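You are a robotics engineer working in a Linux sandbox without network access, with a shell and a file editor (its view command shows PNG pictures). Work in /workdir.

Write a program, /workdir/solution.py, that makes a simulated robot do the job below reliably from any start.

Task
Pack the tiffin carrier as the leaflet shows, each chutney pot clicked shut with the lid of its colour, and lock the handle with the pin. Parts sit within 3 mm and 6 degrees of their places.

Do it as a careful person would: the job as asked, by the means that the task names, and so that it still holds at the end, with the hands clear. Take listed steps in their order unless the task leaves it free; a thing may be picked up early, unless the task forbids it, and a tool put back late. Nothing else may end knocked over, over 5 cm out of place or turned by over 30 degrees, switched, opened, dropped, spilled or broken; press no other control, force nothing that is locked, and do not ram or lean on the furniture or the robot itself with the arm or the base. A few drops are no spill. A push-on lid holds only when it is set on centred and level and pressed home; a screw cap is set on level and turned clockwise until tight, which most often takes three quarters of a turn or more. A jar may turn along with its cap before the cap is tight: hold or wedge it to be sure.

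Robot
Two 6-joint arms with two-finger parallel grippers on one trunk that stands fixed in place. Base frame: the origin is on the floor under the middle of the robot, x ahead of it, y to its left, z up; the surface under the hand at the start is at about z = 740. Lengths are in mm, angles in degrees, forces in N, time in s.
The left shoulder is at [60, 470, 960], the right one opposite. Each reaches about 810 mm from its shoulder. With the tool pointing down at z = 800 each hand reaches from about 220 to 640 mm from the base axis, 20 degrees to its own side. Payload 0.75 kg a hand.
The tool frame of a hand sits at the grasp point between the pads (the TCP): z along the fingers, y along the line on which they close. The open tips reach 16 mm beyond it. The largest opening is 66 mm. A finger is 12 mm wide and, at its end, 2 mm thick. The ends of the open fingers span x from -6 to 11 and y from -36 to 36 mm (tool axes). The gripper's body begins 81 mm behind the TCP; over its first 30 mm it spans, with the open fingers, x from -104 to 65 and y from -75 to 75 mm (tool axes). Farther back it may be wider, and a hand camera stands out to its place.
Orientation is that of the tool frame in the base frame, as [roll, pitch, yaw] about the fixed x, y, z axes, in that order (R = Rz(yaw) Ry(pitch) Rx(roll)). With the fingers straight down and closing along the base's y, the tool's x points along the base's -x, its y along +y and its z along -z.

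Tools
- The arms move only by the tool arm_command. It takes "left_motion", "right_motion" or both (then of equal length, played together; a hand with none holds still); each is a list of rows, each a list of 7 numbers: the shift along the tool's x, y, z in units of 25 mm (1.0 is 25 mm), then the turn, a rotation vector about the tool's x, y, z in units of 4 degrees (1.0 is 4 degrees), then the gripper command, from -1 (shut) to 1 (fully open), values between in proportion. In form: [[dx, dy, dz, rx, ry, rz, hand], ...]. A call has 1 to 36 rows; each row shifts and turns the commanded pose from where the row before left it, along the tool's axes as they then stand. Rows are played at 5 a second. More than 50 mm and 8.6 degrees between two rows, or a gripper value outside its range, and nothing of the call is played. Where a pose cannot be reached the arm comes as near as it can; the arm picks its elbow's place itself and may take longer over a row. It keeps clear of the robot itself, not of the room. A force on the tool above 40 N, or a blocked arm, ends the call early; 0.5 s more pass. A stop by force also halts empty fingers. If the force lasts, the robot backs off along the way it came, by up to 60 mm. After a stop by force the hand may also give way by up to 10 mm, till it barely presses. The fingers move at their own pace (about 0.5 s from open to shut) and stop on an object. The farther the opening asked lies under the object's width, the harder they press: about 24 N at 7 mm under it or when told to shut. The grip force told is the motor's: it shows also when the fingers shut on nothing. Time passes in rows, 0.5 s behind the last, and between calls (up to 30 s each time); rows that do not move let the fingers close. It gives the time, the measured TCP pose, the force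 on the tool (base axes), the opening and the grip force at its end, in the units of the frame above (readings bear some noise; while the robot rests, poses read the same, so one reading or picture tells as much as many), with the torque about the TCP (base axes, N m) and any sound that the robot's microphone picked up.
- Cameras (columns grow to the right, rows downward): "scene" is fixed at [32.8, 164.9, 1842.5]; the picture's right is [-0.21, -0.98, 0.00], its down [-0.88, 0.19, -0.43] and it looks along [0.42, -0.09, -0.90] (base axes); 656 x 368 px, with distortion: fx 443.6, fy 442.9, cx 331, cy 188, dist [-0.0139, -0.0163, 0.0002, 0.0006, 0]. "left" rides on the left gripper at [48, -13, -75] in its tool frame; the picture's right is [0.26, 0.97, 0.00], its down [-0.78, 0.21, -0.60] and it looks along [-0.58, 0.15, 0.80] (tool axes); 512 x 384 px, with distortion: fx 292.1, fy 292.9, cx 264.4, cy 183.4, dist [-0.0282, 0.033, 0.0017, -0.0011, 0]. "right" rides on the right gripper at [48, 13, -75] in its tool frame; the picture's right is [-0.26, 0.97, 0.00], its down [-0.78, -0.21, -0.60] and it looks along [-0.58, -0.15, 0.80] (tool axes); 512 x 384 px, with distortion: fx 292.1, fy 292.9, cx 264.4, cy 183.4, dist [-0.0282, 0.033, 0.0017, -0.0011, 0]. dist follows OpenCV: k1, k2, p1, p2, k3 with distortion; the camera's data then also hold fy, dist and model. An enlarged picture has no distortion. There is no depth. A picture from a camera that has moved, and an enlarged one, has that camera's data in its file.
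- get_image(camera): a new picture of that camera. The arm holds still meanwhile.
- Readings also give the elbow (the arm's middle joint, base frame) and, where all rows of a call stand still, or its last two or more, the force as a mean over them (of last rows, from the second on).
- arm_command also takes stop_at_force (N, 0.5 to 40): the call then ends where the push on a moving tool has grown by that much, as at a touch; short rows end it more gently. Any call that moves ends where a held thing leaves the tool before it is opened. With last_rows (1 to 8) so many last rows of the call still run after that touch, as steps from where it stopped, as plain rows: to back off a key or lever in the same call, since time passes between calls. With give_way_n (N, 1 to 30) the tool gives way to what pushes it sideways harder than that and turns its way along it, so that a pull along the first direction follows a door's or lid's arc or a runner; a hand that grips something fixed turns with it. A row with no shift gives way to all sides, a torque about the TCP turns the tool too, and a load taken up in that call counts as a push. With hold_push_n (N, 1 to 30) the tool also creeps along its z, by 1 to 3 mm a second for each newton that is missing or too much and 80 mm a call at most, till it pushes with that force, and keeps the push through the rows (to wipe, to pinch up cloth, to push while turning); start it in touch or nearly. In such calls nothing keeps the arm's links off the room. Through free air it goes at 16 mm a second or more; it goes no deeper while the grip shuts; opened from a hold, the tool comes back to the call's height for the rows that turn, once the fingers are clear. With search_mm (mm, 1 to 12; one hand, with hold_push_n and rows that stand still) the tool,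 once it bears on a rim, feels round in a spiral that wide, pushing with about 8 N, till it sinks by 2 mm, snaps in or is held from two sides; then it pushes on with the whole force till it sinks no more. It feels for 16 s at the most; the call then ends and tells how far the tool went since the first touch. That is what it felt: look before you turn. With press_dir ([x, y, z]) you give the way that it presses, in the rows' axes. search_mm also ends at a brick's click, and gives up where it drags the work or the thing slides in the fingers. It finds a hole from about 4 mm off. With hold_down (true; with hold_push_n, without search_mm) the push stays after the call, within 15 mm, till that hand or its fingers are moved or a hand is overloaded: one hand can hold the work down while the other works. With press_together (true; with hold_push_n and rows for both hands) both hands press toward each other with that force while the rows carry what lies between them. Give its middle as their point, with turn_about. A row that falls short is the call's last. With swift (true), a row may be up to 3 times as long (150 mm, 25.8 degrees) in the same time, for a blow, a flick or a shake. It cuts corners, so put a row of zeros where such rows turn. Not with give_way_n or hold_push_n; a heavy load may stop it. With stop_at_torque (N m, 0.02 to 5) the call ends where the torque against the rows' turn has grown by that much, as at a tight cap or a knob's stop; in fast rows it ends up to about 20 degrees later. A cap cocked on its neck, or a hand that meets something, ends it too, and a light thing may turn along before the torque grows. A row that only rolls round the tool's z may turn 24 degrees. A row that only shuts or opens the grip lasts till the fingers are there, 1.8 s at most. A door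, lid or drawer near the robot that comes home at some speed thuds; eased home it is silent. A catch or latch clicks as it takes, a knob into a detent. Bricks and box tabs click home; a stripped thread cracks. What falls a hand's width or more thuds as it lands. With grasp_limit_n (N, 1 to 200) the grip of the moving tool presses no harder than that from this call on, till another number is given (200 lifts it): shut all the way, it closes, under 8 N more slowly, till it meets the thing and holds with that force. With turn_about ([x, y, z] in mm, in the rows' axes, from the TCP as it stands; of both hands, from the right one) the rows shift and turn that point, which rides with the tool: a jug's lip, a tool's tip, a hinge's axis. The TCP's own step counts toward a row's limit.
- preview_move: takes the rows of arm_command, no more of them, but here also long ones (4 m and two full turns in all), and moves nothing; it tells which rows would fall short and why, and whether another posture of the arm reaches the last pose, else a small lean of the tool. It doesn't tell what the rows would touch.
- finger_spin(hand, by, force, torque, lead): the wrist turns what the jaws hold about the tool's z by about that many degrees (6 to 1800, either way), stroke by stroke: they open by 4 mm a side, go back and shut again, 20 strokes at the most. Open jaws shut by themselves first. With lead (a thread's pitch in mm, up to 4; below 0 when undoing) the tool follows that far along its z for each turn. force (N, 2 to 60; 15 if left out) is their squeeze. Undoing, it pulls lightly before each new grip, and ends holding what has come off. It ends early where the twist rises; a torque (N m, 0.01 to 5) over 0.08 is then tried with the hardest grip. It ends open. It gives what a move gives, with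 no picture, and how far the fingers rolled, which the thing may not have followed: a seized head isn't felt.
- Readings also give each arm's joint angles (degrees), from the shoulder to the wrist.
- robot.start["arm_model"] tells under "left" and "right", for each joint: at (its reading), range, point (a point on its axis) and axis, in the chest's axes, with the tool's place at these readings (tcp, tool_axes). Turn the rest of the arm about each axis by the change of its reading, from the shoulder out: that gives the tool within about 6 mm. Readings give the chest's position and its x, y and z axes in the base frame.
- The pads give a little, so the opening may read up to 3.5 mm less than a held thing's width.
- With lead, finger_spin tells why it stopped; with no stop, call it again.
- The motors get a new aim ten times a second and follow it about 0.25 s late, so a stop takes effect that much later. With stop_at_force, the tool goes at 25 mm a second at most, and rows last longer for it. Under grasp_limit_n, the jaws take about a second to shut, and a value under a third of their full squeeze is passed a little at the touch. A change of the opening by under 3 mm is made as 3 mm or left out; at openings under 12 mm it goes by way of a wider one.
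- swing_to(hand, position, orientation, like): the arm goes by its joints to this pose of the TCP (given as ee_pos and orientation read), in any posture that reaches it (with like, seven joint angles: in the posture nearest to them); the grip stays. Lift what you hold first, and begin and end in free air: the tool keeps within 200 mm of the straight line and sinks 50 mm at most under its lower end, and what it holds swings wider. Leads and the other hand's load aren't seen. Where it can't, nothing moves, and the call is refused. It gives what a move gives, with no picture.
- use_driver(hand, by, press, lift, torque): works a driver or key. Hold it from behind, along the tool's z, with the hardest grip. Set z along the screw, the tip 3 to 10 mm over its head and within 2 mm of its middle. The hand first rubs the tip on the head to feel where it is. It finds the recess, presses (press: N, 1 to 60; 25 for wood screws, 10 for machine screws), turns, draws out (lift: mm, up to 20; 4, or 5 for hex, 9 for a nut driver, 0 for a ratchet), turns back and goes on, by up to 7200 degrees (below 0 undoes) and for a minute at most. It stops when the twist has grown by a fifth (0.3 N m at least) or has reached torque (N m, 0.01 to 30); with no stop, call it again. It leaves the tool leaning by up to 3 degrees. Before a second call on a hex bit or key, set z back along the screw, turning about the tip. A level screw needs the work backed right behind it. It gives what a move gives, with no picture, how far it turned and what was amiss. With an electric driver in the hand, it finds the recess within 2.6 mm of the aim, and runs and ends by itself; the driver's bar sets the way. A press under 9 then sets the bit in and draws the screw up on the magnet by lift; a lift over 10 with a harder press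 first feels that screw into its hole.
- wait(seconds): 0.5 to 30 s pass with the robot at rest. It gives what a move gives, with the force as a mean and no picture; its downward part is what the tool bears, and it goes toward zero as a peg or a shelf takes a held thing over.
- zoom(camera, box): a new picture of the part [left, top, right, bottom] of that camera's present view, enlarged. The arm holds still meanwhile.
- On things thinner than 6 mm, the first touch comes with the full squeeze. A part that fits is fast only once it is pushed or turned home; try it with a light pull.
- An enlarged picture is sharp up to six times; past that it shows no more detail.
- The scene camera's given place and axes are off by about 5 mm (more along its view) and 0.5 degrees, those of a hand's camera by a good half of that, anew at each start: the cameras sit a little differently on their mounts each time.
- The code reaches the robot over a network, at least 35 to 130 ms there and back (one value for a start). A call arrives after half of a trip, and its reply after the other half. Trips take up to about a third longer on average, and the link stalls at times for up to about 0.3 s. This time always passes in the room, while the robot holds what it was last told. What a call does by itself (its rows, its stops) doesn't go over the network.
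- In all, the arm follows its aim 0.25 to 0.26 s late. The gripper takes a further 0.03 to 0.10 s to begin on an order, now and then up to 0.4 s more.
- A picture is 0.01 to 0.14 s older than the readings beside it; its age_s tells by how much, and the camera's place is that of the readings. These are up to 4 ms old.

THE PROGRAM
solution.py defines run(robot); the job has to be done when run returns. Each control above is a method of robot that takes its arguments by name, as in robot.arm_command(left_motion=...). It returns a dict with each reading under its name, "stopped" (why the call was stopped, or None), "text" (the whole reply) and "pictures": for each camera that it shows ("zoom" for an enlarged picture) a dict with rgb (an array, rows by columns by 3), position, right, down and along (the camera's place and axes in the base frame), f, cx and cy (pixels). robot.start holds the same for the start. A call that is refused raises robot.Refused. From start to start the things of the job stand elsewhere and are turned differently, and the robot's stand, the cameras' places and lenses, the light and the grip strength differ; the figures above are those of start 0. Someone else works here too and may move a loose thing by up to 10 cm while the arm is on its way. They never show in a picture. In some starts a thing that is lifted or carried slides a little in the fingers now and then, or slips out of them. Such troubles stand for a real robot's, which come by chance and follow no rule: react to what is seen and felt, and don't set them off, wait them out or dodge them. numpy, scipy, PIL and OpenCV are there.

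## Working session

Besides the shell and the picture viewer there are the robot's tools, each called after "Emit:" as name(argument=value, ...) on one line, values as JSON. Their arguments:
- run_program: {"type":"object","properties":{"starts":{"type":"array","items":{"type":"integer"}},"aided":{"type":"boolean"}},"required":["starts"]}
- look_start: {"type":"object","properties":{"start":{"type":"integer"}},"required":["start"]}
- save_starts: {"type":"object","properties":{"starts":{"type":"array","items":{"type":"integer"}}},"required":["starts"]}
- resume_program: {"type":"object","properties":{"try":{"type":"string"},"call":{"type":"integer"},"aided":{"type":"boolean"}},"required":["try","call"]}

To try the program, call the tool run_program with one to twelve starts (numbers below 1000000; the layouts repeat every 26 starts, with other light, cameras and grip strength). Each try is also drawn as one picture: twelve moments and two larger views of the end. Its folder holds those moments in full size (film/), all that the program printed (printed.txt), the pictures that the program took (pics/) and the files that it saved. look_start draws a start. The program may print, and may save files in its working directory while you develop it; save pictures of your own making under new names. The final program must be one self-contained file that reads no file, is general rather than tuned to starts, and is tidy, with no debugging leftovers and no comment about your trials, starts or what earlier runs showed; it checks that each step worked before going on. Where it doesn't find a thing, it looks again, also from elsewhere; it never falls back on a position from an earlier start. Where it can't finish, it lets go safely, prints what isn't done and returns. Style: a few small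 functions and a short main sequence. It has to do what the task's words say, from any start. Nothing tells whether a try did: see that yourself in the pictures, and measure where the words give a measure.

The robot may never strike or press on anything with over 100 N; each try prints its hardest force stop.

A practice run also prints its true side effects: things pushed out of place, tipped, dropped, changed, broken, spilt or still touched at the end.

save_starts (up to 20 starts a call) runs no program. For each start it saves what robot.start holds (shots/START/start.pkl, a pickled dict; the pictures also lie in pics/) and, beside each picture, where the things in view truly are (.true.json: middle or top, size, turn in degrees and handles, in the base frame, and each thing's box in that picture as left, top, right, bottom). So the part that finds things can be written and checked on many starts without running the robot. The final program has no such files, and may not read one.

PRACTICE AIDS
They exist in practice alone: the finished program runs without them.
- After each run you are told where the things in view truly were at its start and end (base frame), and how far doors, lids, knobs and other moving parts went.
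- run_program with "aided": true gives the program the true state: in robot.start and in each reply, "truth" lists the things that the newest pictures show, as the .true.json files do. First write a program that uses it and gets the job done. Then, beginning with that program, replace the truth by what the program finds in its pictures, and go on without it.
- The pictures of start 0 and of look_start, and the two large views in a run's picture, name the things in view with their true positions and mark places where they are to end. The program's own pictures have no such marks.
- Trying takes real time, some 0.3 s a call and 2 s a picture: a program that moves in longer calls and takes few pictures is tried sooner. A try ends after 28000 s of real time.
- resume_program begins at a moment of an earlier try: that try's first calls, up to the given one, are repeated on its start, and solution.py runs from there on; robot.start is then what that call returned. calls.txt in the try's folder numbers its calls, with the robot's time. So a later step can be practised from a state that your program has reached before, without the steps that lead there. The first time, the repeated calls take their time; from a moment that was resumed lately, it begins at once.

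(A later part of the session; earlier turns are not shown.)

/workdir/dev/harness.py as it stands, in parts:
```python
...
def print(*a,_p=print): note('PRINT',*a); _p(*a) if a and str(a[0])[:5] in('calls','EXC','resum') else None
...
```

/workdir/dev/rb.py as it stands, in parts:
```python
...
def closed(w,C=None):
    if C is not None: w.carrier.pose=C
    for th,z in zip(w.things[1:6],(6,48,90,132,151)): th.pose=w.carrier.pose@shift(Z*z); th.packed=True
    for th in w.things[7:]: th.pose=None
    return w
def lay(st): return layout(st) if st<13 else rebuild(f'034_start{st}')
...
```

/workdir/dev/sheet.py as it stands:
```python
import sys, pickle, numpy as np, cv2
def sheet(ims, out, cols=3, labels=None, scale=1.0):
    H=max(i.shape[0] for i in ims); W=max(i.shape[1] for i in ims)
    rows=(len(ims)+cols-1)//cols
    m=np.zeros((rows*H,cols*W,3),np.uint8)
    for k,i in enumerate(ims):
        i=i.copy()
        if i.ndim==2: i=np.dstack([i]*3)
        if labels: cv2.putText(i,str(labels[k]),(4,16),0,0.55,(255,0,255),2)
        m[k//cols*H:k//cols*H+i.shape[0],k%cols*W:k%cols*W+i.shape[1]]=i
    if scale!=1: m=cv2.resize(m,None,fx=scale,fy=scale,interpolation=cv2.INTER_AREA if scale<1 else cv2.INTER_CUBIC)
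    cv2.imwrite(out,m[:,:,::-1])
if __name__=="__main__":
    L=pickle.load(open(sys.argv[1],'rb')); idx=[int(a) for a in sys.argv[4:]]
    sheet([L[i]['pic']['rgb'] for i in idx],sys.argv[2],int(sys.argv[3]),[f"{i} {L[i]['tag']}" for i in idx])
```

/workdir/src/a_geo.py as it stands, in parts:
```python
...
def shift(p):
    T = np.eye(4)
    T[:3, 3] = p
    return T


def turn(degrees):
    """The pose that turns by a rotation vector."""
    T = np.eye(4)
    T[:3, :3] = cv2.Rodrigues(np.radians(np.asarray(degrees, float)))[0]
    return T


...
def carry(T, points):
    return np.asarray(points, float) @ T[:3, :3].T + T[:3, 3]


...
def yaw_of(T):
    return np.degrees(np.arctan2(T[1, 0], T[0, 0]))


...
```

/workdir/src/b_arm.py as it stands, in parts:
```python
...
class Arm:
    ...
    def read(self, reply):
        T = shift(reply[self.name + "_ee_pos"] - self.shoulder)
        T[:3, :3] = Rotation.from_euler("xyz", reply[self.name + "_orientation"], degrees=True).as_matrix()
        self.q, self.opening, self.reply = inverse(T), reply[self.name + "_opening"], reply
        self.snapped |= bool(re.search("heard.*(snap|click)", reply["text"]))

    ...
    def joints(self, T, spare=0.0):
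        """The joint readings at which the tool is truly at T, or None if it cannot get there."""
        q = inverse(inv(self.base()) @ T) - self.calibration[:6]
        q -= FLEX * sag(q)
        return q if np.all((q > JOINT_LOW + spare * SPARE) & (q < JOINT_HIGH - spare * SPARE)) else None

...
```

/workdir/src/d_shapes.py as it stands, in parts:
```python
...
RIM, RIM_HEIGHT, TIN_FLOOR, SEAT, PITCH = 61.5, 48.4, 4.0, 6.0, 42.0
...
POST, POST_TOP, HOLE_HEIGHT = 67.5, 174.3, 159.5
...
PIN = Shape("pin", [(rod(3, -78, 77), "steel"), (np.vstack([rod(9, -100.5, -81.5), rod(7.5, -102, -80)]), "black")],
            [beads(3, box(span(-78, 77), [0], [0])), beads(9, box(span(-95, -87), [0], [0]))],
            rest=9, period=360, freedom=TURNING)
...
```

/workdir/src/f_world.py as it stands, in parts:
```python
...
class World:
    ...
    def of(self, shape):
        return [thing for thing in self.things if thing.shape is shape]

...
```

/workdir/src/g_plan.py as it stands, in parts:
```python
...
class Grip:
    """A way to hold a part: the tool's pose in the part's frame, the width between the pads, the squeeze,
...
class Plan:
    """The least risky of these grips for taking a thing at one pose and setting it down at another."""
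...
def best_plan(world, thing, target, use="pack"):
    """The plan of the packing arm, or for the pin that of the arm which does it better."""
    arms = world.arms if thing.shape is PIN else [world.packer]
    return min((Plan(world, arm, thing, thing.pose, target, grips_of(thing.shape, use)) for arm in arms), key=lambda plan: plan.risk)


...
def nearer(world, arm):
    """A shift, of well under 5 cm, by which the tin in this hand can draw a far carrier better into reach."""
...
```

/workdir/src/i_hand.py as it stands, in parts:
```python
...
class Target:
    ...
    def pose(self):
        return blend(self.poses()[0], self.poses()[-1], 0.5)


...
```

```bash
cd /workdir; cat src/h_look.py
```

```text
# ---------------------------------------------------------------- looking

def tour(world, arm):
    """Pictures of the table from all round, taken by this arm; each tour goes a little otherwise."""
    views, swerve = [], next(world.swerves) * np.array([1, 0, 0, 0, 0, 2])
    for q in SURVEY:
        arm.travel(arm.mirrored(q + swerve))
        views.append(arm.look())
    arm.travel(arm.mirrored(PARK))
    balance_colours(arm, views)
    return views


def survey(world):
    """Calibrates the arms, finds the kit and maps the rest."""
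    for arm in world.arms:
        arm.resync()
    world.helper.travel(world.helper.mirrored(PARK))
    for _ in range(3):
        views = tour(world, world.packer) + tour(world, world.helper)
        pairs = match_features(views)
        calibrate(world.arms, views, lambda _: epipolar_misses(views, pairs), [24, 16, 12, 8, 6, 4, 3, 2, 1.5, 1, .7, .5, .5])
        identify(world, views)
        if world.carrier.pose is not None:
            refine(world, views, pairs)
            identify(world, views)
            return map_clutter(world, views)
    raise Trouble("the carrier is not in sight")


def park(world, arm):
    if abs(arm.wish - arm.mirrored(PARK)).max() > 1:
        route(world, arm, arm.mirrored(PARK))


def look_at(world, arm, point, distance, slant=Z, radius=np.inf):
    """A view of this point and of what lies within this radius of it."""
    if (q := vantage(world, arm, point, distance, slant)) is None:
        raise Trouble(f"the {arm.name} hand finds no place to look from")
    route(world, arm, q)
    if not arm.load:
        arm.set_jaws(WIDEST)
    return arm.look(point, radius)


def past_load(view):
    """The view with what the hand holds marked as hiding the rest."""
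    arm, past = view.arm, copy.copy(view)
    shape = arm.load.shape.rough
    past.cover(carry(arm.tool(view.q) @ arm.hold, shape.hull if shape is TIN else shape.corners), 2.0)
    return past


def into_tin(world, view):
    """The view of what is inside the uppermost tin."""
    return view.through(carry(world.top().pose, disc(RIM - 3, RIM_HEIGHT)))


def far_apart(A, B, mm, degrees):
    return np.linalg.norm((A - B)[:3, 3]) > mm or np.linalg.norm(twist(inv(A) @ B)) > degrees


def sight(view, thing):
    """Corrects where a loose thing lies by this view; raises Trouble if it is not about where it was."""
    shape, level = thing.shape, upright(thing.pose[:3, 3], yaw_of(thing.pose))
    pose, share = fit([view], shape, thing.pose, np.minimum(shape.freedom, [6, 6, 1.5, 0, 2, 5]), level, reach=6.0)
    if not convincing(shape, share) or far_apart(thing.pose, pose, 9, 10):
        raise Trouble(f"the {thing.name} is not where it was")
    thing.pose = pose


def sight_stack(world, view, doubt):
    """Corrects where the carrier stands, within about this doubt; raises Trouble if the view shows it gone."""
    top = world.top()
    shape = CLOSED if top.shape is HANDLE else top.shape
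    pose, share = fit([view], shape, top.pose, [doubt, doubt, 1, 0, 0, doubt / 2 * bool(shape.period)], reach=2 * doubt + 1)
    if convincing(shape, share):
        world.move_stack(top, pose)
    elif share < 0.2 and len(edge_marks(view, shape, top.pose, 1.0)) > 25 and unit(view.eye - top.pose[:3, 3])[2] > 0.6:
        raise Trouble("the carrier is not where it was")


def sight_posts(world, view, shape, sigma, starts):
    """Corrects where the carrier stands by its uprights, seeking from these poses in its own frame."""
    fits = [fit([view], shape, world.carrier.pose @ start, sigma, reach=2.2) for start in starts]
    moved = lambda T: np.linalg.norm(carry(T - world.carrier.pose, shape.corners), axis=1).mean()
    pose, share = max(fits, key=lambda pair: pair[1] - 0.015 * moved(pair[0]))
    if share > 0.5:
        world.move_stack(world.carrier, pose)


def sight_seat(world, arm, thing):
    """Looks from the side at the uppermost tin or lid. Gives its offset from the carrier's base, and its tilt."""
    carrier, shape = world.carrier.pose, thing.shape
    side, yaw = carrier[:3, 1] * np.sign(carrier[:3, 1] @ (arm.shoulder - carrier[:3, 3])), 2 * bool(shape.period)
    view = look_at(world, arm, carrier[:3, 3] + Z * 95, 330, Z + 0.8 * side, 130)
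    level = thing.pose
    for reach in (6.0, 3.0):
        level = fit([view], KNOB if shape is LID else shape, level, [3, 3, 0.5, 0, 0, yaw], reach=reach)[0]
    tilted = fit([view], shape, level, [3, 3, 2, 3, 3, yaw], reach=3.0)[0]
    beneath = upright([*level[:2, 3], carrier[2, 3]], yaw_of(carrier))
    view.cover(carry(beneath, can(60, 10, (level - beneath)[2, 3] + shape.pieces[0][0][0, 2])), 1.0)
    base, share = fit([view], BASE_ASLANT, beneath, [4, 4, 0.3, 0, 0, 0], reach=7.0)
    return (level - base)[:3, 3] * [1, 1, 0] if share > 0.6 else None, twist(inv(level) @ tilted) * [1, 1, 0]


def sight_closed(world, arm):
    """Corrects from above where the closed carrier stands and how it is turned."""
    view = look_at(world, arm, carry(world.top().pose, CLOSED.middle), 240)
    for doubt in (6.0, 2.0):
        sight_stack(world, past_load(view) if arm.load else view, doubt)


def sight_load(arm, view, fresh=False):
    """Corrects how the load sits in the fingers by this view; raises Trouble if it is gone or far askew.

    Unless the grip is fresh, what was measured before stands till a view clearly shows something else.
    """
    tool, thing, shape = arm.tool(view.q), arm.load, arm.load.shape
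    if not arm.holding():
        raise Trouble(f"the {thing.name} is not in the hand")
    looks = [shape if fresh else shape.plain()]
    if shape in (ROLL, LADDOO):
        squashed = shape.mapped(inv(arm.hold) @ np.diag([1, np.clip(arm.opening / arm.plan.grip.width, 0.7, 1), 1, 1]) @ arm.hold)
        looks = [squashed, squashed.plain()]
    pads, kept = tool @ shift([2, 0, 14]), tool @ arm.hold
    fitted = lambda slid: [fit([view], look, nudge(kept, slid, pads), [2, 1, 2, 3, 6, 2], pads, reach=6.0) for look in looks]
    options = fitted(np.zeros(6)) + [(kept, support([view], look, kept) + (0 if fresh else 0.1)) for look in looks]
    if not convincing(shape, max(share for _, share in options) - 0.2):
        for x, z, pitch in itertools.product((-6, 0, 6), (-12, -6, 0, 6), (-20, -10, 0, 10, 20)):
            options += [(T, share - 0.15) for T, share in fitted(np.array([x, 0, z, 0, pitch, 0])) if convincing(shape, share - 0.15)]
    T, share = max(options, key=lambda pair: pair[1])
    if not convincing(shape, share + 0.12):
        raise Trouble(f"the {thing.name} sits badly in the hand")
    thing.pose, arm.hold = T, inv(tool) @ T


def sight_tip(world, arm):
    """Measures where the far end of the held pin is, against changing stretches of table, till two findings agree."""
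    tips = [carry(arm.hold, TIP.middle)]
    for point in itertools.islice(free_points(world, arm.load, arm), 0, 48, 6):
        if (q := vantage(world, arm, point, 380, X + 0.5 * Z, unit(tips[0] - arm.lens()[:3, 3]))) is None:
            continue
        route(world, arm, q)
        pads, view = arm.tool() @ shift([2, 0, 14]), arm.look()
        swung = [nudge(arm.tool() @ arm.hold, pitch * np.eye(6)[4], pads) for pitch in np.arange(-26, 26, 0.5)]
        steel = likeness(view.sample(view.project(np.array([carry(T, TIP.middle) for T in swung])))[0], "steel")
        ends = np.correlate(steel, np.repeat([-1, 1], 6) / 6)
        T = max(zip(ends, swung[7:]), key=lambda pair: pair[0] + 2 * support([view], PIN, pair[1]))[1]
        T = fit([view], PIN, T, [2, 1, 2, 1, 1, 1], pads, reach=4.0)[0]
        T, share = fit([arm.look(carry(T, TIP.middle), 45)], TIP, T, [0, 0, 0, 0, 0.5, 0.5], pads, reach=2.5)
        if share > 0.35:
            tips.append(carry(inv(arm.tool()) @ T, TIP.middle))
            if np.linalg.norm(tips[:-1] - tips[-1], axis=1).min() < 4:
                arm.hold = inv(arm.tool()) @ T
                return
    raise Trouble("the pin's tip is not to be seen")


def look_round(world, point):
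    """Views of this point from above and from two sides, by the arm that is nearer to it."""
    arm, other = sorted(world.arms, key=lambda arm: np.linalg.norm(arm.shoulder - point))
    park(world, other)
    inward = unit((arm.shoulder - point) * [1, 1, 0])
    return [look_at(world, arm, point, 300, Z + 0.2 * inward + side * np.cross(Z, inward)) for side in (0.35, 0, -0.35)]


def look_all_over(world):
    views = []
    for arm in world.arms:
        park(world, arm)
    for arm in world.arms:
        arm.set_jaws(WIDEST)
        views += tour(world, arm)
    return views


def find_carrier(world):
    """Looks for the carrier where it was, and then all over the table."""
    top = world.top()
    whole = CLOSED if top.shape is HANDLE else top.shape
    shape = BASE if top is world.carrier else whole
    loose = [thing.pose[:3, 3] for thing in world.things if thing.pose is not None and not inside(world, thing.pose)]
    for look in (lambda: look_round(world, carry(top.pose, shape.middle)), lambda: look_all_over(world)):
        views = look()
        pose, share = fit(views_of(views, shape, top.pose), whole, top.pose, [5, 5, 1, 0, 0, 4 * bool(whole.period)])
        if convincing(shape, share) and not far_apart(top.pose, pose, 4, 3):
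            return world.move_stack(top, pose)
        for T in [pose] if convincing(shape, share) else candidates(views, shape, 1, loose, z=top.pose[2, 3]):
            if not shape.period:
                T = upright(T[:3, 3], yaw_of(turn_to_posts(views, upright([*T[:2, 3], TABLE])) @ inv(world.carrier.pose) @ top.pose))
            return world.move_stack(top, min(T, T @ turn(Z * 180), key=lambda P: np.linalg.norm(twist(inv(top.pose) @ P))))
    raise Trouble("the carrier is not in sight")


def against_steel(shape):
    """The shape as it is seen when it lies in the carrier."""
    return shape if shape is LID else shape.plain()


def find_in_carrier(world, thing, views, last):
    """The pose of a thing that lies in or on the carrier, if these views show it there."""
    shape, top = against_steel(thing.shape), world.top()
    views = [into_tin(world, view) for view in views] if shape.small else views
    settled = lambda T: fit(views, shape, T, [3, 3, 4, 6, 6, 6], reach=5.0)
    others = [carry(one.pose, one.shape.middle) for one in world.things[7:] if one.packed and one.pose[2, 3] > top.pose[2, 3]]
    options = [settled(last)] if last is not None and inside(world, last) else []
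    floor = TIN_FLOOR + shape.rest if shape.small else SEAT if top is world.carrier else PITCH
    for height in () if thing.shape in (HANDLE, PIN) else (floor, floor + 12, floor + 24):
        area = top.pose[:2, 3] - 50, top.pose[:2, 3] + 50
        options += [settled(T) for T in candidates(views, shape, 1, others * shape.small, area, top.pose[2, 3] + height)]
    fresh = [(T, share) for T, share in options if convincing(shape, share - 0.1) and T[2, 3] > top.pose[2, 3] + 1
             and all(np.linalg.norm(carry(T, shape.middle) - other) > 10 for other in others)
             and not (shape.small and np.linalg.norm(carry(inv(top.pose) @ T, shape.corners)[:, :2], axis=1).max() > RIM + 2)]
    return max(fresh, key=lambda pair: pair[1])[0] if fresh else None


def find_again(world, thing):
    """Looks for a loose thing about where it was last, in the carrier, and then all over the table."""
    def search(views):
        if thing.shape in FALLEN:
            thing.pose = find_fallen(views, thing.shape)
        else:
            identify(world, views)

    last, thing.pose = thing.pose, None
    if last is not None and not inside(world, last, 110):
        search(look_round(world, np.r_[last[:2, 3], TABLE]))
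    if thing.pose is None:
        views = look_round(world, carry(world.top().pose, TIN.middle))
        thing.pose = find_in_carrier(world, thing, views, last)
        if thing.pose is None:
            search(views)
    if thing.pose is None:
        search(look_all_over(world))
```

```bash
cd /workdir; cat src/i_hand.py
```

```text
# ---------------------------------------------------------------- taking and setting down

class Target:
    """Where a part is to go: a pose in the frame of the thing that is to bear it, or else on the table.

    A part that has play on its bearer is also kept true to the carrier, and aimed halfway between the two.
    """

    def __init__(self, place, base=None, carrier=None):
        self.place, self.base, self.carrier = place, base, carrier

    def poses(self):
        frames = [upright([*thing.pose[:2, 3], self.base.pose[2, 3]], yaw_of(thing.pose)) for thing in (self.base, self.carrier) if thing]
        return [T @ self.place for T in frames or [np.eye(4)]]

    def pose(self):
        return blend(self.poses()[0], self.poses()[-1], 0.5)


def approach(world, arm, way):
    """Takes the hand to the outer end of a way that it is to go in by."""
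    route(world, arm, arm.toward(way[-1]))
    arm.resync()
    arm.settle(way[-1], 3.0, 6.0)
    arm.way = way


def withdraw(arm):
    """Draws the hand out from wherever it is on its way in."""
    way, arm.way, arm.wish = arm.way, [], arm.q.copy()
    gone = lambda T: np.linalg.norm((T - way[0])[:3, 3])
    rest = [T for T in way if gone(T) > gone(arm.tool()) + 3]
    for stops, mm in ((rest[:1], 4.0), (rest[1:], 10.0)):
        if stops:
            arm.line(*stops, mm=mm, dither=0)


def grasp(world, plan, thing):
    """Closes the hand on the thing as planned, looking at it twice on the way."""
    arm, grip, thing.pose = plan.arm, plan.grip, plan.source
    along = lambda offsets: [shift(offset) @ thing.pose @ grip.pose for offset in offsets]
    offsets, packed = way_in(world, thing.pose, grip, plan.way), inside(world, thing.pose)
    look = lambda: sight_stack(world, arm.look(), 2.0) if packed else sight(arm.look(), thing)
    arm.jaws = WIDEST
    approach(world, arm, along(offsets))
    look()
    arm.jaws = max(grip.width + (4 if packed else 9), 11)
    arm.line(*along(offsets)[-2:0:-1])
    arm.settle(along(offsets)[1], 1.2, 4.0)
    look()
    arm.way = along(offsets)
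    arm.line(arm.way[0], mm=5.0)
    for _ in range(3):
        if 1.5 < abs(arm.miss()[2]) < 7:
            arm.line(shift(Z * arm.miss()[2] / 2) @ arm.way[0])
            arm.wish = arm.toward(arm.way[0])
    if np.linalg.norm(arm.miss()) > 7:
        raise Trouble(f"something is in the way at the {thing.name}")
    arm.set_jaws(0, grip.force)
    thing.home = thing.home if packed and thing.home is not None else thing.pose
    arm.load, arm.plan, arm.hold, arm.way = thing, plan, inv(arm.tool()) @ thing.pose, along(plan.way)


def take(world, plan, thing):
    """Lifts the thing as planned and measures how it sits in the fingers."""
    fresh = thing.shape.small or not inside(world, thing.pose)
    grasp(world, plan, thing)
    withdraw(plan.arm)
    sight_load(plan.arm, plan.arm.look(), fresh)


def slide(world, plan, thing, target):
    """Takes a part that lies a little beside its place, and slides it there without lifting it out."""
    arm = plan.arm
    grasp(world, plan, thing)
    arm.hold[1, 3] = inv(plan.grip.pose)[1, 3]
    try:
        if arm.holding():
            arm.settle(shift((target.pose() - arm.tool() @ arm.hold)[:3, 3] * [1, 1, 0] + Z) @ arm.tool(), 0.5, 3.0)
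    finally:
        release(arm)


class Placing:
    """The way by which the load in this hand goes to a target, kept up to date by looking."""

    def __init__(self, world, arm, target):
        self.world, self.arm, self.target, thing = world, arm, target, arm.load
        self.grip = copy.copy(arm.plan.grip)
        self.grip.pose, self.grip.drop = inv(arm.hold), self.grip.drop if target.base else min(self.grip.drop, 1)
        near = around(world.obstacles(thing), target.pose()[:3, 3], 350)
        _, pose, self.offsets = rate(world, arm, thing, self.grip, target.pose(), near, False, 4.0, -2.0)
        if pose is None:
            raise Trouble(f"the {thing.name} cannot be set down as it is held")
        self.variant = inv(target.pose()) @ pose
        approach(world, arm, [self.tool(offset) for offset in self.offsets])

    def tool(self, offset=0 * Z):
        return shift(offset + Z * self.grip.drop) @ self.target.pose() @ self.variant @ inv(self.arm.hold)

    def align(self):
        """Looks at the load, and at the carrier and the pot where they are to bear it."""
        view, base = self.arm.look(), self.target.base
        sight_load(self.arm, view)
        if base:
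            sight_stack(self.world, past_load(view), 1.5)
        if base and base.shape in POTS.values():
            pose, share = fit([into_tin(self.world, past_load(view))], base.shape, base.pose, [0.7, 0.7, 0.3, 0, 0, 0], reach=2.0)
            base.pose = pose if convincing(base.shape, share) else base.pose
        self.arm.way = [self.tool(offset) for offset in self.offsets]


def lower(arm, T, brink, play, along):
    """Lowers the load from its brink to the tool pose T; where it bears too early, it tries beside that."""
    across = np.cross(Z, along)
    for tries, aside in enumerate((0 * along, 1.5 * along, -1.5 * along, 1.5 * across, -1.5 * across, 3 * along, -3 * along)):
        arm.settle(shift(aside + Z * brink) @ T)
        for height in [brink - 15, 12, 0] if brink > 30 else [brink - 15, 0] if brink > 15 else [0]:
            stops = [shift(aside + Z * height) @ T]
            if not height:
                stops.append(arm.tool(arm.pressing(arm.toward(stops[0]), 2.5)))
            arm.line(*stops, mm=6.0)
            if (arm.tool() - T)[2, 3] > (height + 6 if height else play + 0.4 * tries):
                break
        else:
            return
        brink = brink if height else min(brink, (arm.tool() - T)[2, 3] + 8)
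    raise Trouble(f"the {arm.load.name} does not go down into its place")


def release(arm, fall=0.0, play=4.0):
    """Lets go of the load and draws the hand back."""
    arm.set_jaws(max(arm.plan.grip.width + play, 12))
    arm.load.pose, arm.load = shift(-Z * fall) @ arm.tool() @ arm.hold, None
    arm.way = [shift((arm.tool() - arm.way[0])[:3, 3] * [1, 1, 0]) @ T for T in arm.way]
    withdraw(arm)


def lay_down(world, arm, pose, look=True):
    """Lays the load down at this pose outside the carrier. Fingers that lie flat under it are drawn out level."""
    placing = Placing(world, arm, Target(pose))
    if look:
        placing.align()
    arm.line(*arm.way[-2:0:-1], placing.tool(), mm=5.0)
    ahead = placing.tool()[:3, 2]
    flat = abs(placing.tool()[2, 1]) > 0.6
    back = -45 * unit(ahead * [1, 1, 0]) if flat else -25 * ahead
    arm.way = [placing.tool(offset) for offset in (0 * Z, back, back + 20 * Z)]
    release(arm, placing.grip.drop, 28 if flat else 4)


def put(world, arm, target):
    """Sets the load into the carrier, lets go and draws back."""
    shape, placing = arm.load.shape, Placing(world, arm, target)
    tips = world.carrier.pose[2, 3] + POST_TOP - target.pose()[2, 3]
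    brink = tips - 30 if shape in TINS else tips + 7 if shape is HANDLE else 13
    placing.align()
    arm.line(*(placing.tool(offset) for offset in placing.offsets[::-1] if offset[2] > max(brink, 24) + 5),
             placing.tool(Z * max(brink, 24)))
    placing.align()
    if placing.grip.drop:
        arm.line(placing.tool(Z * 6), mm=5.0)
        arm.settle(placing.tool(), 0.8, 2.5)
    else:
        lower(arm, placing.tool(), brink, 8 if shape in CAPS.values() else 0.6 if shape is LID else 4.5, world.carrier.pose[:3, 0])
    if shape is TINS[0] and np.linalg.norm(pull := nearer(world, arm)) >= 10:
        before = arm.tool()
        arm.line(shift(pull) @ arm.tool(arm.wish), mm=3.0)
        pulled = shift((arm.tool() - before)[:3, 3] * [1, 1, 0])
        world.move_stack(world.carrier, pulled @ world.carrier.pose)
    release(arm, placing.grip.drop)


def fingertips_over(world, arm, thing, height):
    """Brings the closed fingers in over a part of this height; gives the tool pose at which their tips touch it."""
    top, best = shift(Z * height) @ upright(thing.pose[:3, 3], yaw_of(thing.pose)), (2.5, None, None)
    near = around(world.obstacles(thing), top[:3, 3], 250)
    for lean, tilt in itertools.product(range(-30, 46, 10), range(-30, 31, 10)):
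        grip = Grip(np.eye(4), 16, lean, 0, 0, tilt)
        tips = carry(grip.pose, box([-4, 8], [0], [16]))
        grip.pose = shift(-tips[tips[:, 2] < tips[:, 2].min() + 0.1].mean(0)) @ grip.pose
        risk, pose, offsets = rate(world, arm, thing, grip, top, near, False, best[0] - 3 * grip.cost)
        best = best if pose is None else (risk + 3 * grip.cost, pose @ grip.pose, offsets)
    _, T, offsets = best
    if T is None:
        raise Trouble(f"the fingers do not reach the {thing.name}")
    arm.set_jaws(0, 10)
    approach(world, arm, [shift(offset) @ T for offset in offsets])
    arm.line(*arm.way[-2:0:-1])
    return T


def click_shut(world, arm, cap):
    """Presses a lid home on its pot with the closed fingers, as gently as will do."""
    T = fingertips_over(world, arm, cap, 9.5)
    for newtons in (14, 22, 29, 35):
        arm.settle(shift(Z * 12) @ T)
        arm.line(T, mm=4.0)
        arm.press(newtons)
        if arm.snapped:
            return withdraw(arm)
    raise Trouble(f"the {cap.name} does not click shut")


def coax(world, arm, roll, target):
    """Draws a roll that lies a little beside its place over to it, with the fingertips laid lightly on it."""
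    pull = (target.pose() - roll.pose)[:3, 3] * [1, 1, 0]
    T, pull = fingertips_over(world, arm, roll, ROLL.rest), pull + 1.5 * unit(pull)
    arm.settle(shift(Z * 7) @ T, 1.0, 1.0)
    arm.line(shift(-Z * 2.5) @ T, mm=2.0)
    arm.line(shift(pull - Z * 2.5) @ T, mm=0.7)
    arm.line(shift(pull + Z * 8) @ T, mm=2.0)
    withdraw(arm)


NUDGES = [Z, 3.5 * Z, 2.5 * Y + 2 * Z, -2.5 * Y + 2 * Z, -1.5 * Z]


def feed(arm, poses, mm=1.5, within=3.3):
    """Feeds the pin on through these tool poses; tells whether its tip went freely."""
    for T in poses:
        arm.line(T, mm=mm)
        if np.linalg.norm(arm.miss(carry(arm.hold, TIP.middle))[:2]) > within:
            return False
    return True


def thread_pin(world, arm, target):
    """Feeds the pin through both uprights in short steps; tells whether it went home.

    Where its tip bears on an upright, the pin is drawn back a little and aimed beside that.
    Between the uprights the hand gives way sideways, so that the pin does not lever the carrier round.
    """
    def aim(out, near, far=NUDGES[0]):
        swing = turn(np.degrees(np.cross(X, far - NUDGES[0]) / (2 * POST)))
        return target.pose() @ shift(near - POST * X) @ swing @ shift((POST - out) * X) @ placing.variant @ inv(arm.hold)

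    sight_tip(world, arm)
    placing, tip = Placing(world, arm, target), carry(arm.hold, TIP.middle)
    for near in NUDGES:
        arm.settle(aim(168, 0 * Z), 1.5, 1.5, tip)
        view = past_load(arm.look(carry(world.carrier.pose, [-POST, 0, HOLE_HEIGHT]), 50))
        sight_posts(world, view, HOLES, [0.7, 1.2, 1, 0, 0, 0.4], [shift(Y * y) for y in range(-4, 5, 2)])
        arm.way = [aim(out, near) for out in (0, 25, 80, 170)]
        arm.settle(aim(164, near), 0.7, 0.7, tip)
        if feed(arm, [aim(out, near) for out in (154, 149, 145, 140, 133)]):
            break
        arm.line(aim(164, near), mm=3.0, dither=0)
    else:
        return False
    for out in (118, 85, 55, 30, 21):
        if not feed(arm, [aim(out, near)], 4.0, 4.0):
            return False
        aside = arm.miss() @ target.pose()[:3, 1]
        near = near - Y * aside * (abs(aside) > 0.8)
    for far in NUDGES:
        arm.way = [aim(out, near, far) for out in (0, 25, 80, 170)]
        arm.line(aim(21, near, far))
        if feed(arm, [aim(out, near, far) for out in (15, 11, 7)]):
            return feed(arm, [aim(0, near, far)], within=6.0)
        arm.line(aim(21, near, far), mm=3.0, dither=0)
    return False


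def insert_pin(world, arm, target):
    """Pushes the pin home. Where it does not get through, it is drawn out and the other hand looks at the carrier."""
    for _ in range(6):
        if thread_pin(world, arm, target):
            arm.way = [arm.tool() @ shift(-Z * back) for back in (0, 20, 50)]
            return release(arm)
        print("the pin missed a hole")
        withdraw(arm)
        park(world, arm)
        sight_closed(world, world.other(arm))
        park(world, world.other(arm))
    raise Trouble("the pin does not find the holes")
```

```bash
cd /workdir; cat dev/rb.py; echo ------; cat dev/t103.py; echo ------; cat dev/t106.py; echo -----; cat dev/e5.py; echo ----; cat dev/mk.sh; cat dev/sub.py
```

```text
# rebuilds the survey of a run from its saved pictures; cached in runs/X/rb.pkl
exec(open('/workdir/dev/h.py').read())
def zooms(run):
    fs=sorted(glob.glob(f'/workdir/runs/{run}/pics/*_zoom.png'),key=lambda f:int(f.split('/')[-1].split('_')[0]))
    zs=[int(l.split()[0]) for l in open(f'/workdir/runs/{run}/calls.txt') if 'zoom' in l]
    return dict(zip(zs[len(zs)-len(fs):],fs))
def view_of(f,arm,opening=66.0):
    j=json.load(open(f[:-3]+'json')); T=frame(j['position'],j['along'],j['right'])@inv(arm.mount); T[:3,3]-=arm.shoulder
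    arm.q=inverse(T); arm.wish=arm.q.copy(); arm.opening=opening
    return View(arm,dict(rgb=np.ascontiguousarray(cv2.imread(f)[:,:,::-1]),f=j['f'],cx=j['cx'],cy=j['cy']))
def rebuild(run):
    class R: start=pickle.load(open('/workdir/shots/0/start.pkl','rb'))
    w=World(R); p=f'/workdir/runs/{run}/rb.pkl'
    if not os.path.exists(p):
        V=[view_of(f,w.arms[k//16]) for k,f in enumerate(list(zooms(run).values())[:32])]
        for a in w.arms: balance_colours(a,[v for v in V if v.arm is a])
        pairs=match_features(V); calibrate(w.arms,V,lambda _:epipolar_misses(V,pairs),[24,16,12,8,6,4,3,2,1.5,1,.7,.5,.5])
        identify(w,V); refine(w,V,pairs); identify(w,V); map_clutter(w,V)
        pickle.dump(state(w)|dict(tints=[a.tint for a in w.arms]),open(p,'wb'))
    s=pickle.load(open(p,'rb')); restore(w,s)
    for a,t in zip(w.arms,s['tints']): a.tint=t
    return w
def closed(w,C=None):
    if C is not None: w.carrier.pose=C
    for th,z in zip(w.things[1:6],(6,48,90,132,151)): th.pose=w.carrier.pose@shift(Z*z); th.packed=True
    for th in w.things[7:]: th.pose=None
    return w
def lay(st): return layout(st) if st<13 else rebuild(f'034_start{st}')
if __name__=='__main__':
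    for r in sys.argv[1:]:
        w=rebuild(r); print(r,w.carrier.pose[:2,3],yaw_of(w.carrier.pose),[t.name for t in w.things if t.pose is None])
------
exec(open('/workdir/dev/rb.py').read().split('\nif __name__')[0])
np.set_printoptions(precision=0)
for st,C in ((16,None),(15,upright([520,200,TABLE],96)),(10,upright([500,215,TABLE],89))):
    w=closed(lay(st),C); pin=w.of(PIN)[0]; a=w.helper; goal=w.carrier.pose@shift(Z*HOLE_HEIGHT); O=around(w.obstacles(pin),goal[:3,3],250)
    print(st,w.carrier.pose[:2,3])
    for lean in (20,30,40):
        G=Grip(shift(X*-91),10,lean,18,200).pose
        for roll in (-80,-65,-50,-35):
            T=goal@turn(X*roll)@G; qs=[a.joints(shift(-goal[:3,0]*o)@T,4.0) for o in (0,80,170)]
            if all(q is not None for q in qs): print('  ',lean,roll,*qs,[round(room(a,shift(-goal[:3,0]*o)@T,22,O),1) for o in (0,80,170)])
------
exec(open('/workdir/dev/rb.py').read().split('\nif __name__')[0])
np.set_printoptions(precision=1)
ims=[];lab=[]
for st,d,n in ((13,(0,0,2),None),(14,(-8,6,-2),1045),(17,(0,0,0),None),(19,(-3,-1,-2),None),(20,(0,0,0),None),(21,(-1,0,0),None),(18,(0,0,-1),1145),(16,(2,-3,2),1192)):
    run=f'034_start{st}'; w=rebuild(run); Zs=zooms(run); a=w.packer if st==16 else w.helper
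    closed(w,upright(w.carrier.pose[:3,3]+[*d[:2],0],yaw_of(w.carrier.pose)+d[2])); v=view_of(Zs[n or list(Zs)[-1]],a)
    for doubt in (6,2,3): sight_stack(w,v,doubt)
    goal=w.carrier.pose@shift(Z*HOLE_HEIGHT); look=PIN.plain(); pose,share=fit([v],look,goal,[4,4,3,3,3,3],reach=7.0)
    off=inv(goal)@pose; print(st,'closed',support([v],CLOSED,w.top().pose).round(2),'pin',round(share,2),off[:3,3],twist(off),'at goal',round(support([v],look,goal),2),'eye',carry(inv(goal),v.eye))
    askew = [upright(-POST * X, swing) @ shift((POST - out) * X) for out in range(0, 61, 12) for swing in range(-8, 9, 4)]
    p2,s2=max((fit([v],look,goal@T,[4,4,3,3,3,3],reach=7.0) for T in askew),key=lambda p:p[1]); off=inv(goal)@p2; print('     askew',round(s2,2),off[:3,3],twist(off))
    u=v.project(goal[:3,3][None])[0]; im=draw(v,[(look,pose)],2.5); x,y=(u*2.5).astype(int); im=np.pad(im,((400,400),(400,400),(0,0))); ims.append(im[y+400-230:y+400+230,x+400-330:x+400+330]); lab.append(str(st))
sheet(ims,'/workdir/tmp/a.png',3,lab)
-----
LOG['shots']=[]
def shot(w,arm,obs,tag,own=False):
    hole=carry(w.carrier.pose,[-POST,0,HOLE_HEIGHT]); vs=[obs.look(carry(w.carrier.pose,[-25,0,HOLE_HEIGHT]),85)]
    if own: vs.append(arm.look(hole,50))
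    arm.read(ROBOT.wait(seconds=0.5)); T=ROBOT.last.get('truth') or []
    tr={t['name']:t for t in T if t['name'] in('tiffin pin','tiffin carrier')}
    LOG['shots'].append(dict(n=ROBOT.n,tag=tag,views=[packview(v) for v in vs],truth=tr,C=w.carrier.pose,top=w.top().pose,pin=arm.tool()@arm.hold,wish=arm.tool(arm.wish)@arm.hold,tool=arm.tool()))
    P=inv(w.carrier.pose)@arm.tool()@arm.hold; s=''
    if len(tr)==2:
        c,p=tr['tiffin carrier'],tr['tiffin pin']; yaw=c['yaw']+180*round((yaw_of(w.carrier.pose)-c['yaw'])/180)
        s=f"true mid {carry(inv(upright([*c['centre'][:2],740],yaw)),p['centre'])-Z*HOLE_HEIGHT} yaw {(p['yaw']+90-yaw+90)%180-90} tilt {p['tilt']} C {c['centre'][:2]} {c['yaw']}"
    note('SHOT',tag,'tip',carry(P,[80,0,0])-Z*HOLE_HEIGHT,'mid',carry(P,PIN.middle)-Z*HOLE_HEIGHT,s)
def trial(w,arm,obs,target,k):
    sight_tip(w,arm)
    placing=Placing(w,arm,target); (ahead,across),tip=target.pose()[:3,:2].T,carry(arm.hold,TIP.middle)
    side=across*np.sign(across@(obs.shoulder-w.carrier.pose[:3,3])) if abs(across[0])<0.5 else across*-np.sign(across[0])
    arm.settle(placing.tool(-168*ahead),1.5,1.5,tip)
    look_at(w,obs,carry(w.carrier.pose,[-25,0,HOLE_HEIGHT]),290,Z+0.45*ahead+(1.3 if k%2==0 else 0.2)*side)
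    view=past_load(arm.look(carry(w.carrier.pose,[-POST,0,HOLE_HEIGHT]),50))
    sight_posts(w,view,HOLES,[0.7,1.2,1,0,0,0.4],[shift(Y*y) for y in range(-4,5,2)])
    shot(w,arm,obs,f'{k} 168',True)
    lift=0.5 if k<1 else 3.5
    arm.settle(placing.tool(-163*ahead+lift*Z),0.7,0.7,tip); shot(w,arm,obs,f'{k} 163',True)
    if k>=1:
        arm.line(placing.tool(-154*ahead+lift*Z),mm=1.5); shot(w,arm,obs,f'{k} 154hi')
        arm.settle(placing.tool(-154*ahead),0.7,0.7,tip); shot(w,arm,obs,f'{k} 154',True)
    aside=0*Z
    for out,mm in ((154,1.5),(149,1.5),(145,1.5),(140,1.5),(131,3),(90,4),(50,4),(21,4),(15,1.5),(10,1.5),(5,1.5))[k>=1:]:
        arm.way=[placing.tool(offset+aside) for offset in placing.offsets]
        arm.line(placing.tool(aside-out*ahead),mm=mm); shot(w,arm,obs,f'{k} {out}',out==21)
        if arm.miss()@ahead>3: break
    note('RESULT',k,out,arm.miss()@ahead)
    withdraw(arm); shot(w,arm,obs,f'{k} back')
    sight_closed(w,obs); park(w,obs)
def experiment(w,tag):
    if not tag: survey(w); checkpoint(w,'survey')
    carrier,ribbed,wells,quartered=w.things[:4]
    for shape,tg in leaflet(w):
        if shape in (*TINS,LID,HANDLE) and not w.of(shape)[0].packed: pack(w,shape,tg)
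    w.packer.resync(); checkpoint(w,'closed'); WATCH[0]=True
    pin=w.of(PIN)[0]; plan=plan_for(w,pin,tg.pose()); arm=plan.arm; obs=w.helper if arm is w.packer else w.packer
    park(w,obs); sight_closed(w,arm); take(w,plan,pin)
    for k in range(3):
        trial(w,arm,obs,tg,k); dump()
----
#!/bin/bash
cd /workdir; cat src/[a-y]_*.py dev/harness.py "$@" > solution.py; python3 -m py_compile solution.py
def sub(path,*pairs):
    p='/workdir/src/'+path; s=open(p).read()
    for a,b in pairs:
        assert s.count(a)==1,(s.count(a),a); s=s.replace(a,b)
    open(p,'w').write(s)
def span_(path,start,end,new):
    p='/workdir/src/'+path; s=open(p).read(); a=s.index(start); b=s.index(end,a+1) if end else len(s)
    open(p,'w').write(s[:a]+new+s[b:])
```

```bash
cd /workdir; cat dev/e1.py; echo ------; cat dev/h.py | head -120; echo; ls; ls tries 2>/dev/null | tail -40
```

```text
_plan_for=plan_for
def plan_for(w,th,target):
    p=_plan_for(w,th,target)
    if p.grip is None: note('PLAN none',th.name); return p
    G=p.grip.pose
    note('PLAN',th.name,p.arm.name,p.risk,f'l{np.degrees(np.arcsin(-G[2,0])):.0f} t{np.degrees(np.arcsin(G[2,1])):.0f} d{p.grip.drop:.0f}',th.pose[:3,3],'->',p.target[:3,3]); return p
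_press=Arm.press
def press(self,n):
    T=self.tool(); _press(self,n); note('  press',n,self.snapped,(self.tool()-T)[:3,3])
Arm.press=press
_lower=lower
def lower(arm,T,brink,play,along):
    n=ROBOT.n
    try: _lower(arm,T,brink,play,along)
    finally: note('  lower calls',ROBOT.n-n,(arm.tool()-T)[:3,3])
_thread_pin=thread_pin
def thread_pin(w,arm,tg):
    n=len(LOG['moves']); k=_thread_pin(w,arm,tg); F=inv(upright(0*Z,yaw_of(w.carrier.pose)))
    note('  thread_pin',k,'yaw',yaw_of(w.carrier.pose),[carry(F,m['miss']).round(1).tolist() for m in LOG['moves'][n:][-9:]]); return k
_sight_seat=sight_seat
def sight_seat(w,arm,th): o=_sight_seat(w,arm,th); note('  seat',*o); return o
_coax=coax
def coax(w,a,th,tg): note('COAX',th.name,(inv(tg.pose())@th.pose)[:3,3]); _coax(w,a,th,tg)
_slide=slide
def slide(w,p,th,tg): note('SLIDE',th.name,(inv(tg.pose())@th.pose)[:3,3]); _slide(w,p,th,tg)
_nearer=nearer
def nearer(w,a): d=_nearer(w,a); note('  nearer',d); return d
_take=take
def take(w,plan,th): _take(w,plan,th); plan.arm.resync(); checkpoint(w,'holding '+th.name)
_find_again=find_again
def find_again(w,th):
    _find_again(w,th); note('FOUND',th.name,None if th.pose is None else th.pose[:3,3],[(t['centre'],t['tilt']) for t in ROBOT.last.get('truth') or [] if tname(th) in t['name']])
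def tname(th): return {'green pot':'green chutney pot','red pot':'red chutney pot','green lid':'green','red lid':'red','three-well tin':'three well'}.get(th.name,th.name)
_inspect=inspect
def inspect(w,arm,th,tg):
    n=len(LOG['fits'])
    try: _inspect(w,arm,th,tg)
    finally:
        T=ROBOT.last.get('truth') or []; C=[t for t in T if t['name']=='tiffin carrier']; tr=[]
        for t in T if C else []:
            d=carry(inv(upright([*C[0]['centre'][:2],740],C[0]['yaw']%180)),t['centre'])
            if np.linalg.norm(d-carry(inv(w.carrier.pose)@tg.pose(),th.shape.middle))<(90 if th.shape is PIN else 15) and tname(th) in t['name']: tr.append((d.round().tolist(),(t['yaw']-C[0]['yaw']+90)%180-90 if th.shape.period else '',t['tilt']))
        for f in [f for f in LOG['fits'][n:] if f['name']==th.name and th.pose is not None][:1]:
            off=inv(tg.pose())@th.pose; note('SEEN',th.name,off[:3,3],twist(off),f['share'],'misfit',misfit(th,tg),'in carrier',(inv(w.carrier.pose)@th.pose)[:2,3],tr)
def experiment(w,tag):
    if not tag: survey(w); checkpoint(w,'survey'); note('MISSING',[t.name for t in w.things if t.pose is None])
    WATCH[0]=True; done=sum(t.packed for t in w.things)-1
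    for k,(shape,tg) in enumerate(leaflet(w)):
        if k<done: continue
        for a in w.arms:
            if a.load:
                th=a.load; (insert_pin if shape is PIN else put)(w,a,tg); th.pose=tg.pose(); finish(w,a,th,tg); break
        if sum(t.packed for t in w.things)-1<=k: pack(w,shape,tg)
        w.packer.resync(); checkpoint(w,shape.name); dump()
    for a in w.arms: park(w,a)
    note('DONE',ROBOT.last.get('time_s'))
------
# development helpers
import sys,pickle,time,glob,os; sys.path.insert(0,'/workdir/dev')
for _f in sorted(glob.glob('/workdir/src/[a-y]_*.py')): exec(compile(open(_f).read(),_f,'exec'))
from sheet import sheet
np.set_printoptions(suppress=True,precision=2,linewidth=220)
def load(path):
    D=pickle.load(open(path,'rb'))
    class R: start=D['start']
    arms={h:Arm(R,h) for h in('left','right')}; views=[]; truth={}
    for e in D['views']:
        A=arms[e['arm']]; A.q=e['q']; A.opening=e['opening']; views.append(View(A,e['pic']))
        for t in e['truth'] or []: truth[(t['name'],tuple(t['centre']))]=t
    return arms,views,list(truth.values())
def ortho(v,T,w,h,s,grid=10,img=None):
    Xg,Yg=np.meshgrid(np.arange(-w*s,w*s)/s,-np.arange(-h*s,h*s)/s); uv=v.project(carry(T,np.dstack([Xg,Yg,0*Xg]))).astype(np.float32)
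    im=cv2.remap(v.rgb if img is None else img,uv[...,0],uv[...,1],cv2.INTER_CUBIC)
    return gridded(im,w,h,s,grid) if grid else im
def gridded(im,w,h,s,grid):
    im=np.ascontiguousarray(im.astype(np.uint8)); ov=im.copy()
    for k in range(-int(w//grid),int(w//grid)+1):
        x=int(round((k*grid+w)*s)); cv2.line(ov,(x,0),(x,im.shape[0]),(0,255,255) if k else (255,0,0)); cv2.putText(im,str(k*grid),(x+1,im.shape[0]-4),0,0.35,(255,255,0))
    for k in range(-int(h//grid),int(h//grid)+1):
        y=int(round((h-k*grid)*s)); cv2.line(ov,(0,y),(im.shape[1],y),(0,255,255) if k else (255,0,0)); cv2.putText(im,str(k*grid),(1,y-2),0,0.35,(255,255,0))
    return cv2.addWeighted(im,0.7,ov,0.3,0)
def loadc(st,run='012'):
    arms,V,truth=load(f'/workdir/runs/{run}_start{st}/survey.pkl'); c,P=pickle.load(open(f'/workdir/runs/{run}_start{st}/cal.pkl','rb'))
    for a,x in zip(arms.values(),c): a.calibration=x
    for v in V: v.place()
    return arms,V,truth,P

def draw(v,things,scale=1,crop=None):
    im=cv2.resize(v.rgb,None,fx=scale,fy=scale,interpolation=cv2.INTER_CUBIC) if scale!=1 else v.rgb.copy()
    for sh,T in things:
        m=edge_marks(v,sh,T,2.0); near=2*sh.slack+max(.25,.7*v.pixel(carry(T,sh.middle)))
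        for a,r in zip(v.project(carry(T,m[:,:3])),m):
            cv2.circle(im,tuple(np.round(((a+.5)*scale-.5)*16).astype(int)),16,(0,255,255) if r[8] and abs(r[7])<near else (255,0,255),-1,cv2.LINE_AA,4)
    return im

def loadw(st,run='012'):
    D=pickle.load(open(f'/workdir/runs/{run}_start{st}/survey.pkl','rb'))
    class R: start=D['start']
    w=World(R); restore(w,pickle.load(open(f'/workdir/runs/{run}_start{st}/world.pkl','rb'))); return w
def state(w): return dict(cal=[a.calibration for a in w.arms],things=[(t.pose,t.packed) for t in w.things],clutter=w.clutter,ground=w.ground)
def restore(w,s):
    for a,c in zip(w.arms,s['cal']): a.calibration=c
    for t,(p,k) in zip(w.things,s["things"]): t.pose,t.packed=p,k or t.shape is CARRIER
    w.clutter,w.ground=s['clutter'],s['ground']
def topmap(w,s=0.5):
    im=np.full((int(760*s),int(1440*s),3),255,np.uint8); px=lambda p:(int((800-p[1])*s),int((920-p[0])*s))
    for p in w.ground: cv2.circle(im,px(p),1,(240,220,190),-1)
    O=w.obstacles()
    for p in O[np.argsort(O[:,2])]:
        c=cv2.applyColorMap(np.uint8([[np.clip((p[2]+p[3]-740)*1.3,0,255)]]),cv2.COLORMAP_JET)[0,0][::-1].tolist()
        cv2.circle(im,px(p),max(1,int(p[3]*s)),c,-1)
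    return im
def use(name): exec(open(f'/workdir/dev/{name}.py').read().split('\nif __name__')[0],globals())
def loadck(run,ck=None):
    class R: start=pickle.load(open('/workdir/shots/0/start.pkl','rb'))
    fs=sorted(glob.glob(f'/workdir/runs/{run}/ck_*.pkl')); s=pickle.load(open(fs[0] if ck is None else f'/workdir/runs/{run}/ck_{ck:04d}.pkl','rb'))
    w=World(R); restore(w,s); return w
def layout(st):
    return loadck({3:'022_start3',6:'022_start6',7:'022_start7',9:'022_start9',12:'022_start12'}[st]) if st in(3,6,7,9,12) else loadw(st) if st<13 else loadck(sorted(glob.glob(f'/workdir/runs/*_start{st}'))[0].split('/')[-1])
import json
def resurvey(run):
    """world with the checkpoint's calibration and the survey's views rebuilt from the saved pictures"""
    w=loadck(run); V=[]
    for k,f in enumerate(sorted(glob.glob(f'/workdir/runs/{run}/pics/*_zoom.png'))[:32]):
        j=json.load(open(f[:-3]+'json')); arm=w.arms[k//16]
        C=frame(j['position'],j['along'],j['right']); T=C@inv(arm.mount); T[:3,3]-=arm.shoulder
        arm.q=inverse(T); arm.opening=66.0; V.append(View(arm,dict(rgb=np.ascontiguousarray(cv2.imread(f)[:,:,::-1]),f=j['f'],cx=j['cx'],cy=j['cy'])))
    return w,V
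def views_at(run,w,a,b):
    M=pickle.load(open(f'/workdir/runs/{run}/log.pkl','rb'))['moves']
    fs=sorted(glob.glob(f'/workdir/runs/{run}/pics/*_zoom.png'),key=lambda f:int(f.split('/')[-1].split('_')[0]))
    zs=[int(l.split()[0]) for l in open(f'/workdir/runs/{run}/calls.txt') if 'zoom' in l]; V=[]
    for f,z in zip(fs,zs[len(zs)-len(fs):]):
        if a<=z<=b:
            m=[m for m in M if m['n']<z][-1]; arm=w.arms[m['side']<0]; arm.q=m['q']; arm.opening=66.; j=json.load(open(f[:-3]+'json'))
            V.append(View(arm,dict(rgb=np.ascontiguousarray(cv2.imread(f)[:,:,::-1]),f=j['f'],cx=j['cx'],cy=j['cy'])))
    return V

__pycache__
bak
dev
pics
runs
shots
solution.py
src
start0
tmp
```

```bash
cd /workdir; cat > dev/t110.py <<'E'
exec(open('/workdir/dev/rb.py').read().split('\nif __name__')[0])
np.set_printoptions(precision=0)
for st in range(23):
    w=lay(st); C=w.carrier.pose.copy(); pin=w.of(PIN)[0]
    far=[(t.name,round(min(np.linalg.norm((t.pose[:3,3]-a.shoulder)[:2]) for a in w.arms))) for t in w.things if t.pose is not None]
    far=max(far,key=lambda p:p[1])
    # emulate nearer
    a=w.packer; tin=w.things[1]; p=best_plan(w,tin,C@shift(Z*SEAT))
    d=0*Z
    if p.grip:
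        a.q=a.joints(C@shift(Z*SEAT)@p.grip.pose) if a.joints(C@shift(Z*SEAT)@p.grip.pose) is not None else a.joints(C@shift(Z*SEAT)@turn(Z*180)@p.grip.pose); a.load=tin; d=nearer(w,a); a.load=None
        if np.linalg.norm(d)<10: d=0*Z
    closed(w,shift(d)@C); goal=w.carrier.pose@shift(Z*HOLE_HEIGHT); out=[]
    head=carry(goal,[-91,0,0])
    for a in w.arms:
        for ls in ((5,10,15,20,25,30,35),(-15,-10,-5,0)):
            p=Plan(w,a,pin,pin.pose,goal,[Grip(shift(X*-91),10,l,18,200,cost=abs(l-15)/40) for l in ls])
            out.append(f"{p.risk:.2f} l{np.degrees(np.arcsin(-p.grip.pose[2,0])):.0f}" if p.grip else '-')
    print(st,C[:2,3],round(yaw_of(C)),'pull',d[:2],'pin',pin.pose[:2,3],round(yaw_of(pin.pose)),'Rhead',round(np.linalg.norm((head-w.helper.shoulder)[:2])),out,far,flush=True)
E
time python3 dev/t110.py
```

```text
0 [538.  83.] 90 pull [-20.  20.] pin [354.  72.] 90 Rhead 665 ['-', '-', '0.14 l15', '0.56 l0'] ('green lid', 670)
1 [513. 187.] 88 pull [0. 0.] pin [327. 171.] 79 Rhead 723 ['-', '0.88 l0', '0.23 l15', '-'] ('green lid', 667)
2 [487.  78.] 88 pull [0. 0.] pin [301.  81.] 84 Rhead 622 ['-', '-', '0.13 l15', '0.48 l0'] ('red pot', 653)
3 [481. 181.] 93 pull [0. 0.] pin [290. 172.] 88 Rhead 703 ['-', '1.06 l-5', '0.18 l15', '-'] ('cheela roll', 658)
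4 [556.  79.] 94 pull [-36.  20.] pin [353.  62.] 94 Rhead 668 ['-', '-', '0.14 l15', '0.54 l0'] ('red pot', 703)
5 [502. 127.] 85 pull [0. 0.] pin [311. 128.] 77 Rhead 667 ['-', '-', '0.15 l15', '0.69 l0'] ('laddoo', 693)
6 [477. 144.] 91 pull [0. 0.] pin [305. 123.] 91 Rhead 669 ['-', '1.35 l-15', '0.15 l15', '0.61 l0'] ('red lid', 649)
7 [478. 115.] 92 pull [0. 0.] pin [304. 116.] 84 Rhead 649 ['-', '-', '0.14 l15', '0.53 l0'] ('laddoo', 702)
8 [480. 243.] 86 pull [0. 0.] pin [295. 226.] 94 Rhead 748 ['0.28 l15', '0.50 l0', '0.71 l30', '-'] ('red lid', 680)
9 [509. 110.] 85 pull [0. 0.] pin [314. 127.] 96 Rhead 658 ['-', '-', '0.14 l15', '0.60 l0'] ('green lid', 675)
10 [522. 237.] 89 pull [0. 0.] pin [331. 250.] 89 Rhead 769 ['0.62 l5', '0.56 l0', '-', '-'] ('laddoo', 719)
11 [544. 153.] 89 pull [0. 0.] pin [372. 130.] 94 Rhead 717 ['-', '-', '0.19 l15', '-'] ('green lid', 698)
12 [539. 135.] 94 pull [0. 0.] pin [361. 121.] 90 Rhead 707 ['-', '-', '0.16 l15', '0.71 l0'] ('laddoo', 715)
13 [541. 167.] 86 pull [0. 0.] pin [357. 170.] 90 Rhead 724 ['-', '-', '0.23 l15', '-'] ('laddoo', 720)
14 [482.  40.] 90 pull [-8.  8.] pin [292.  54.] 88 Rhead 594 ['-', '-', '0.12 l15', '0.45 l0'] ('cheela roll', 628)
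15 [544. 216.] 96 pull [0. 0.] pin [351. 228.] 84 Rhead 773 ['-', '1.20 l-10', '-', '-'] ('laddoo', 726)
16 [500. 236.] 96 pull [0. 0.] pin [284. 225.] 90 Rhead 761 ['-', '0.85 l-10', '0.62 l20', '-'] ('green pot', 732)
17 [474.  77.] 93 pull [0. 0.] pin [309.  76.] 91 Rhead 619 ['-', '-', '0.13 l15', '0.47 l0'] ('cheela roll', 671)
18 [492. 191.] 96 pull [0. 0.] pin [289. 172.] 88 Rhead 721 ['-', '1.20 l-10', '0.19 l15', '-'] ('cheela roll', 712)
19 [490. 139.] 92 pull [0. 0.] pin [300. 111.] 92 Rhead 675 ['-', '-', '0.15 l15', '0.61 l0'] ('red lid', 658)
20 [501. 136.] 92 pull [0. 0.] pin [310. 123.] 90 Rhead 680 ['-', '-', '0.15 l15', '0.63 l0'] ('green lid', 676)
21 [472. 196.] 88 pull [0. 0.] pin [285. 169.] 94 Rhead 706 ['-', '0.68 l-5', '0.20 l15', '-'] ('green lid', 700)
22 [556. 234.] 81 pull [0. 0.] pin [352. 205.] 90 Rhead 780 ['0.30 l15', '0.53 l0', '-', '-'] ('laddoo', 739)
real	0m5.351s
user	0m5.238s
sys	0m0.172s
```

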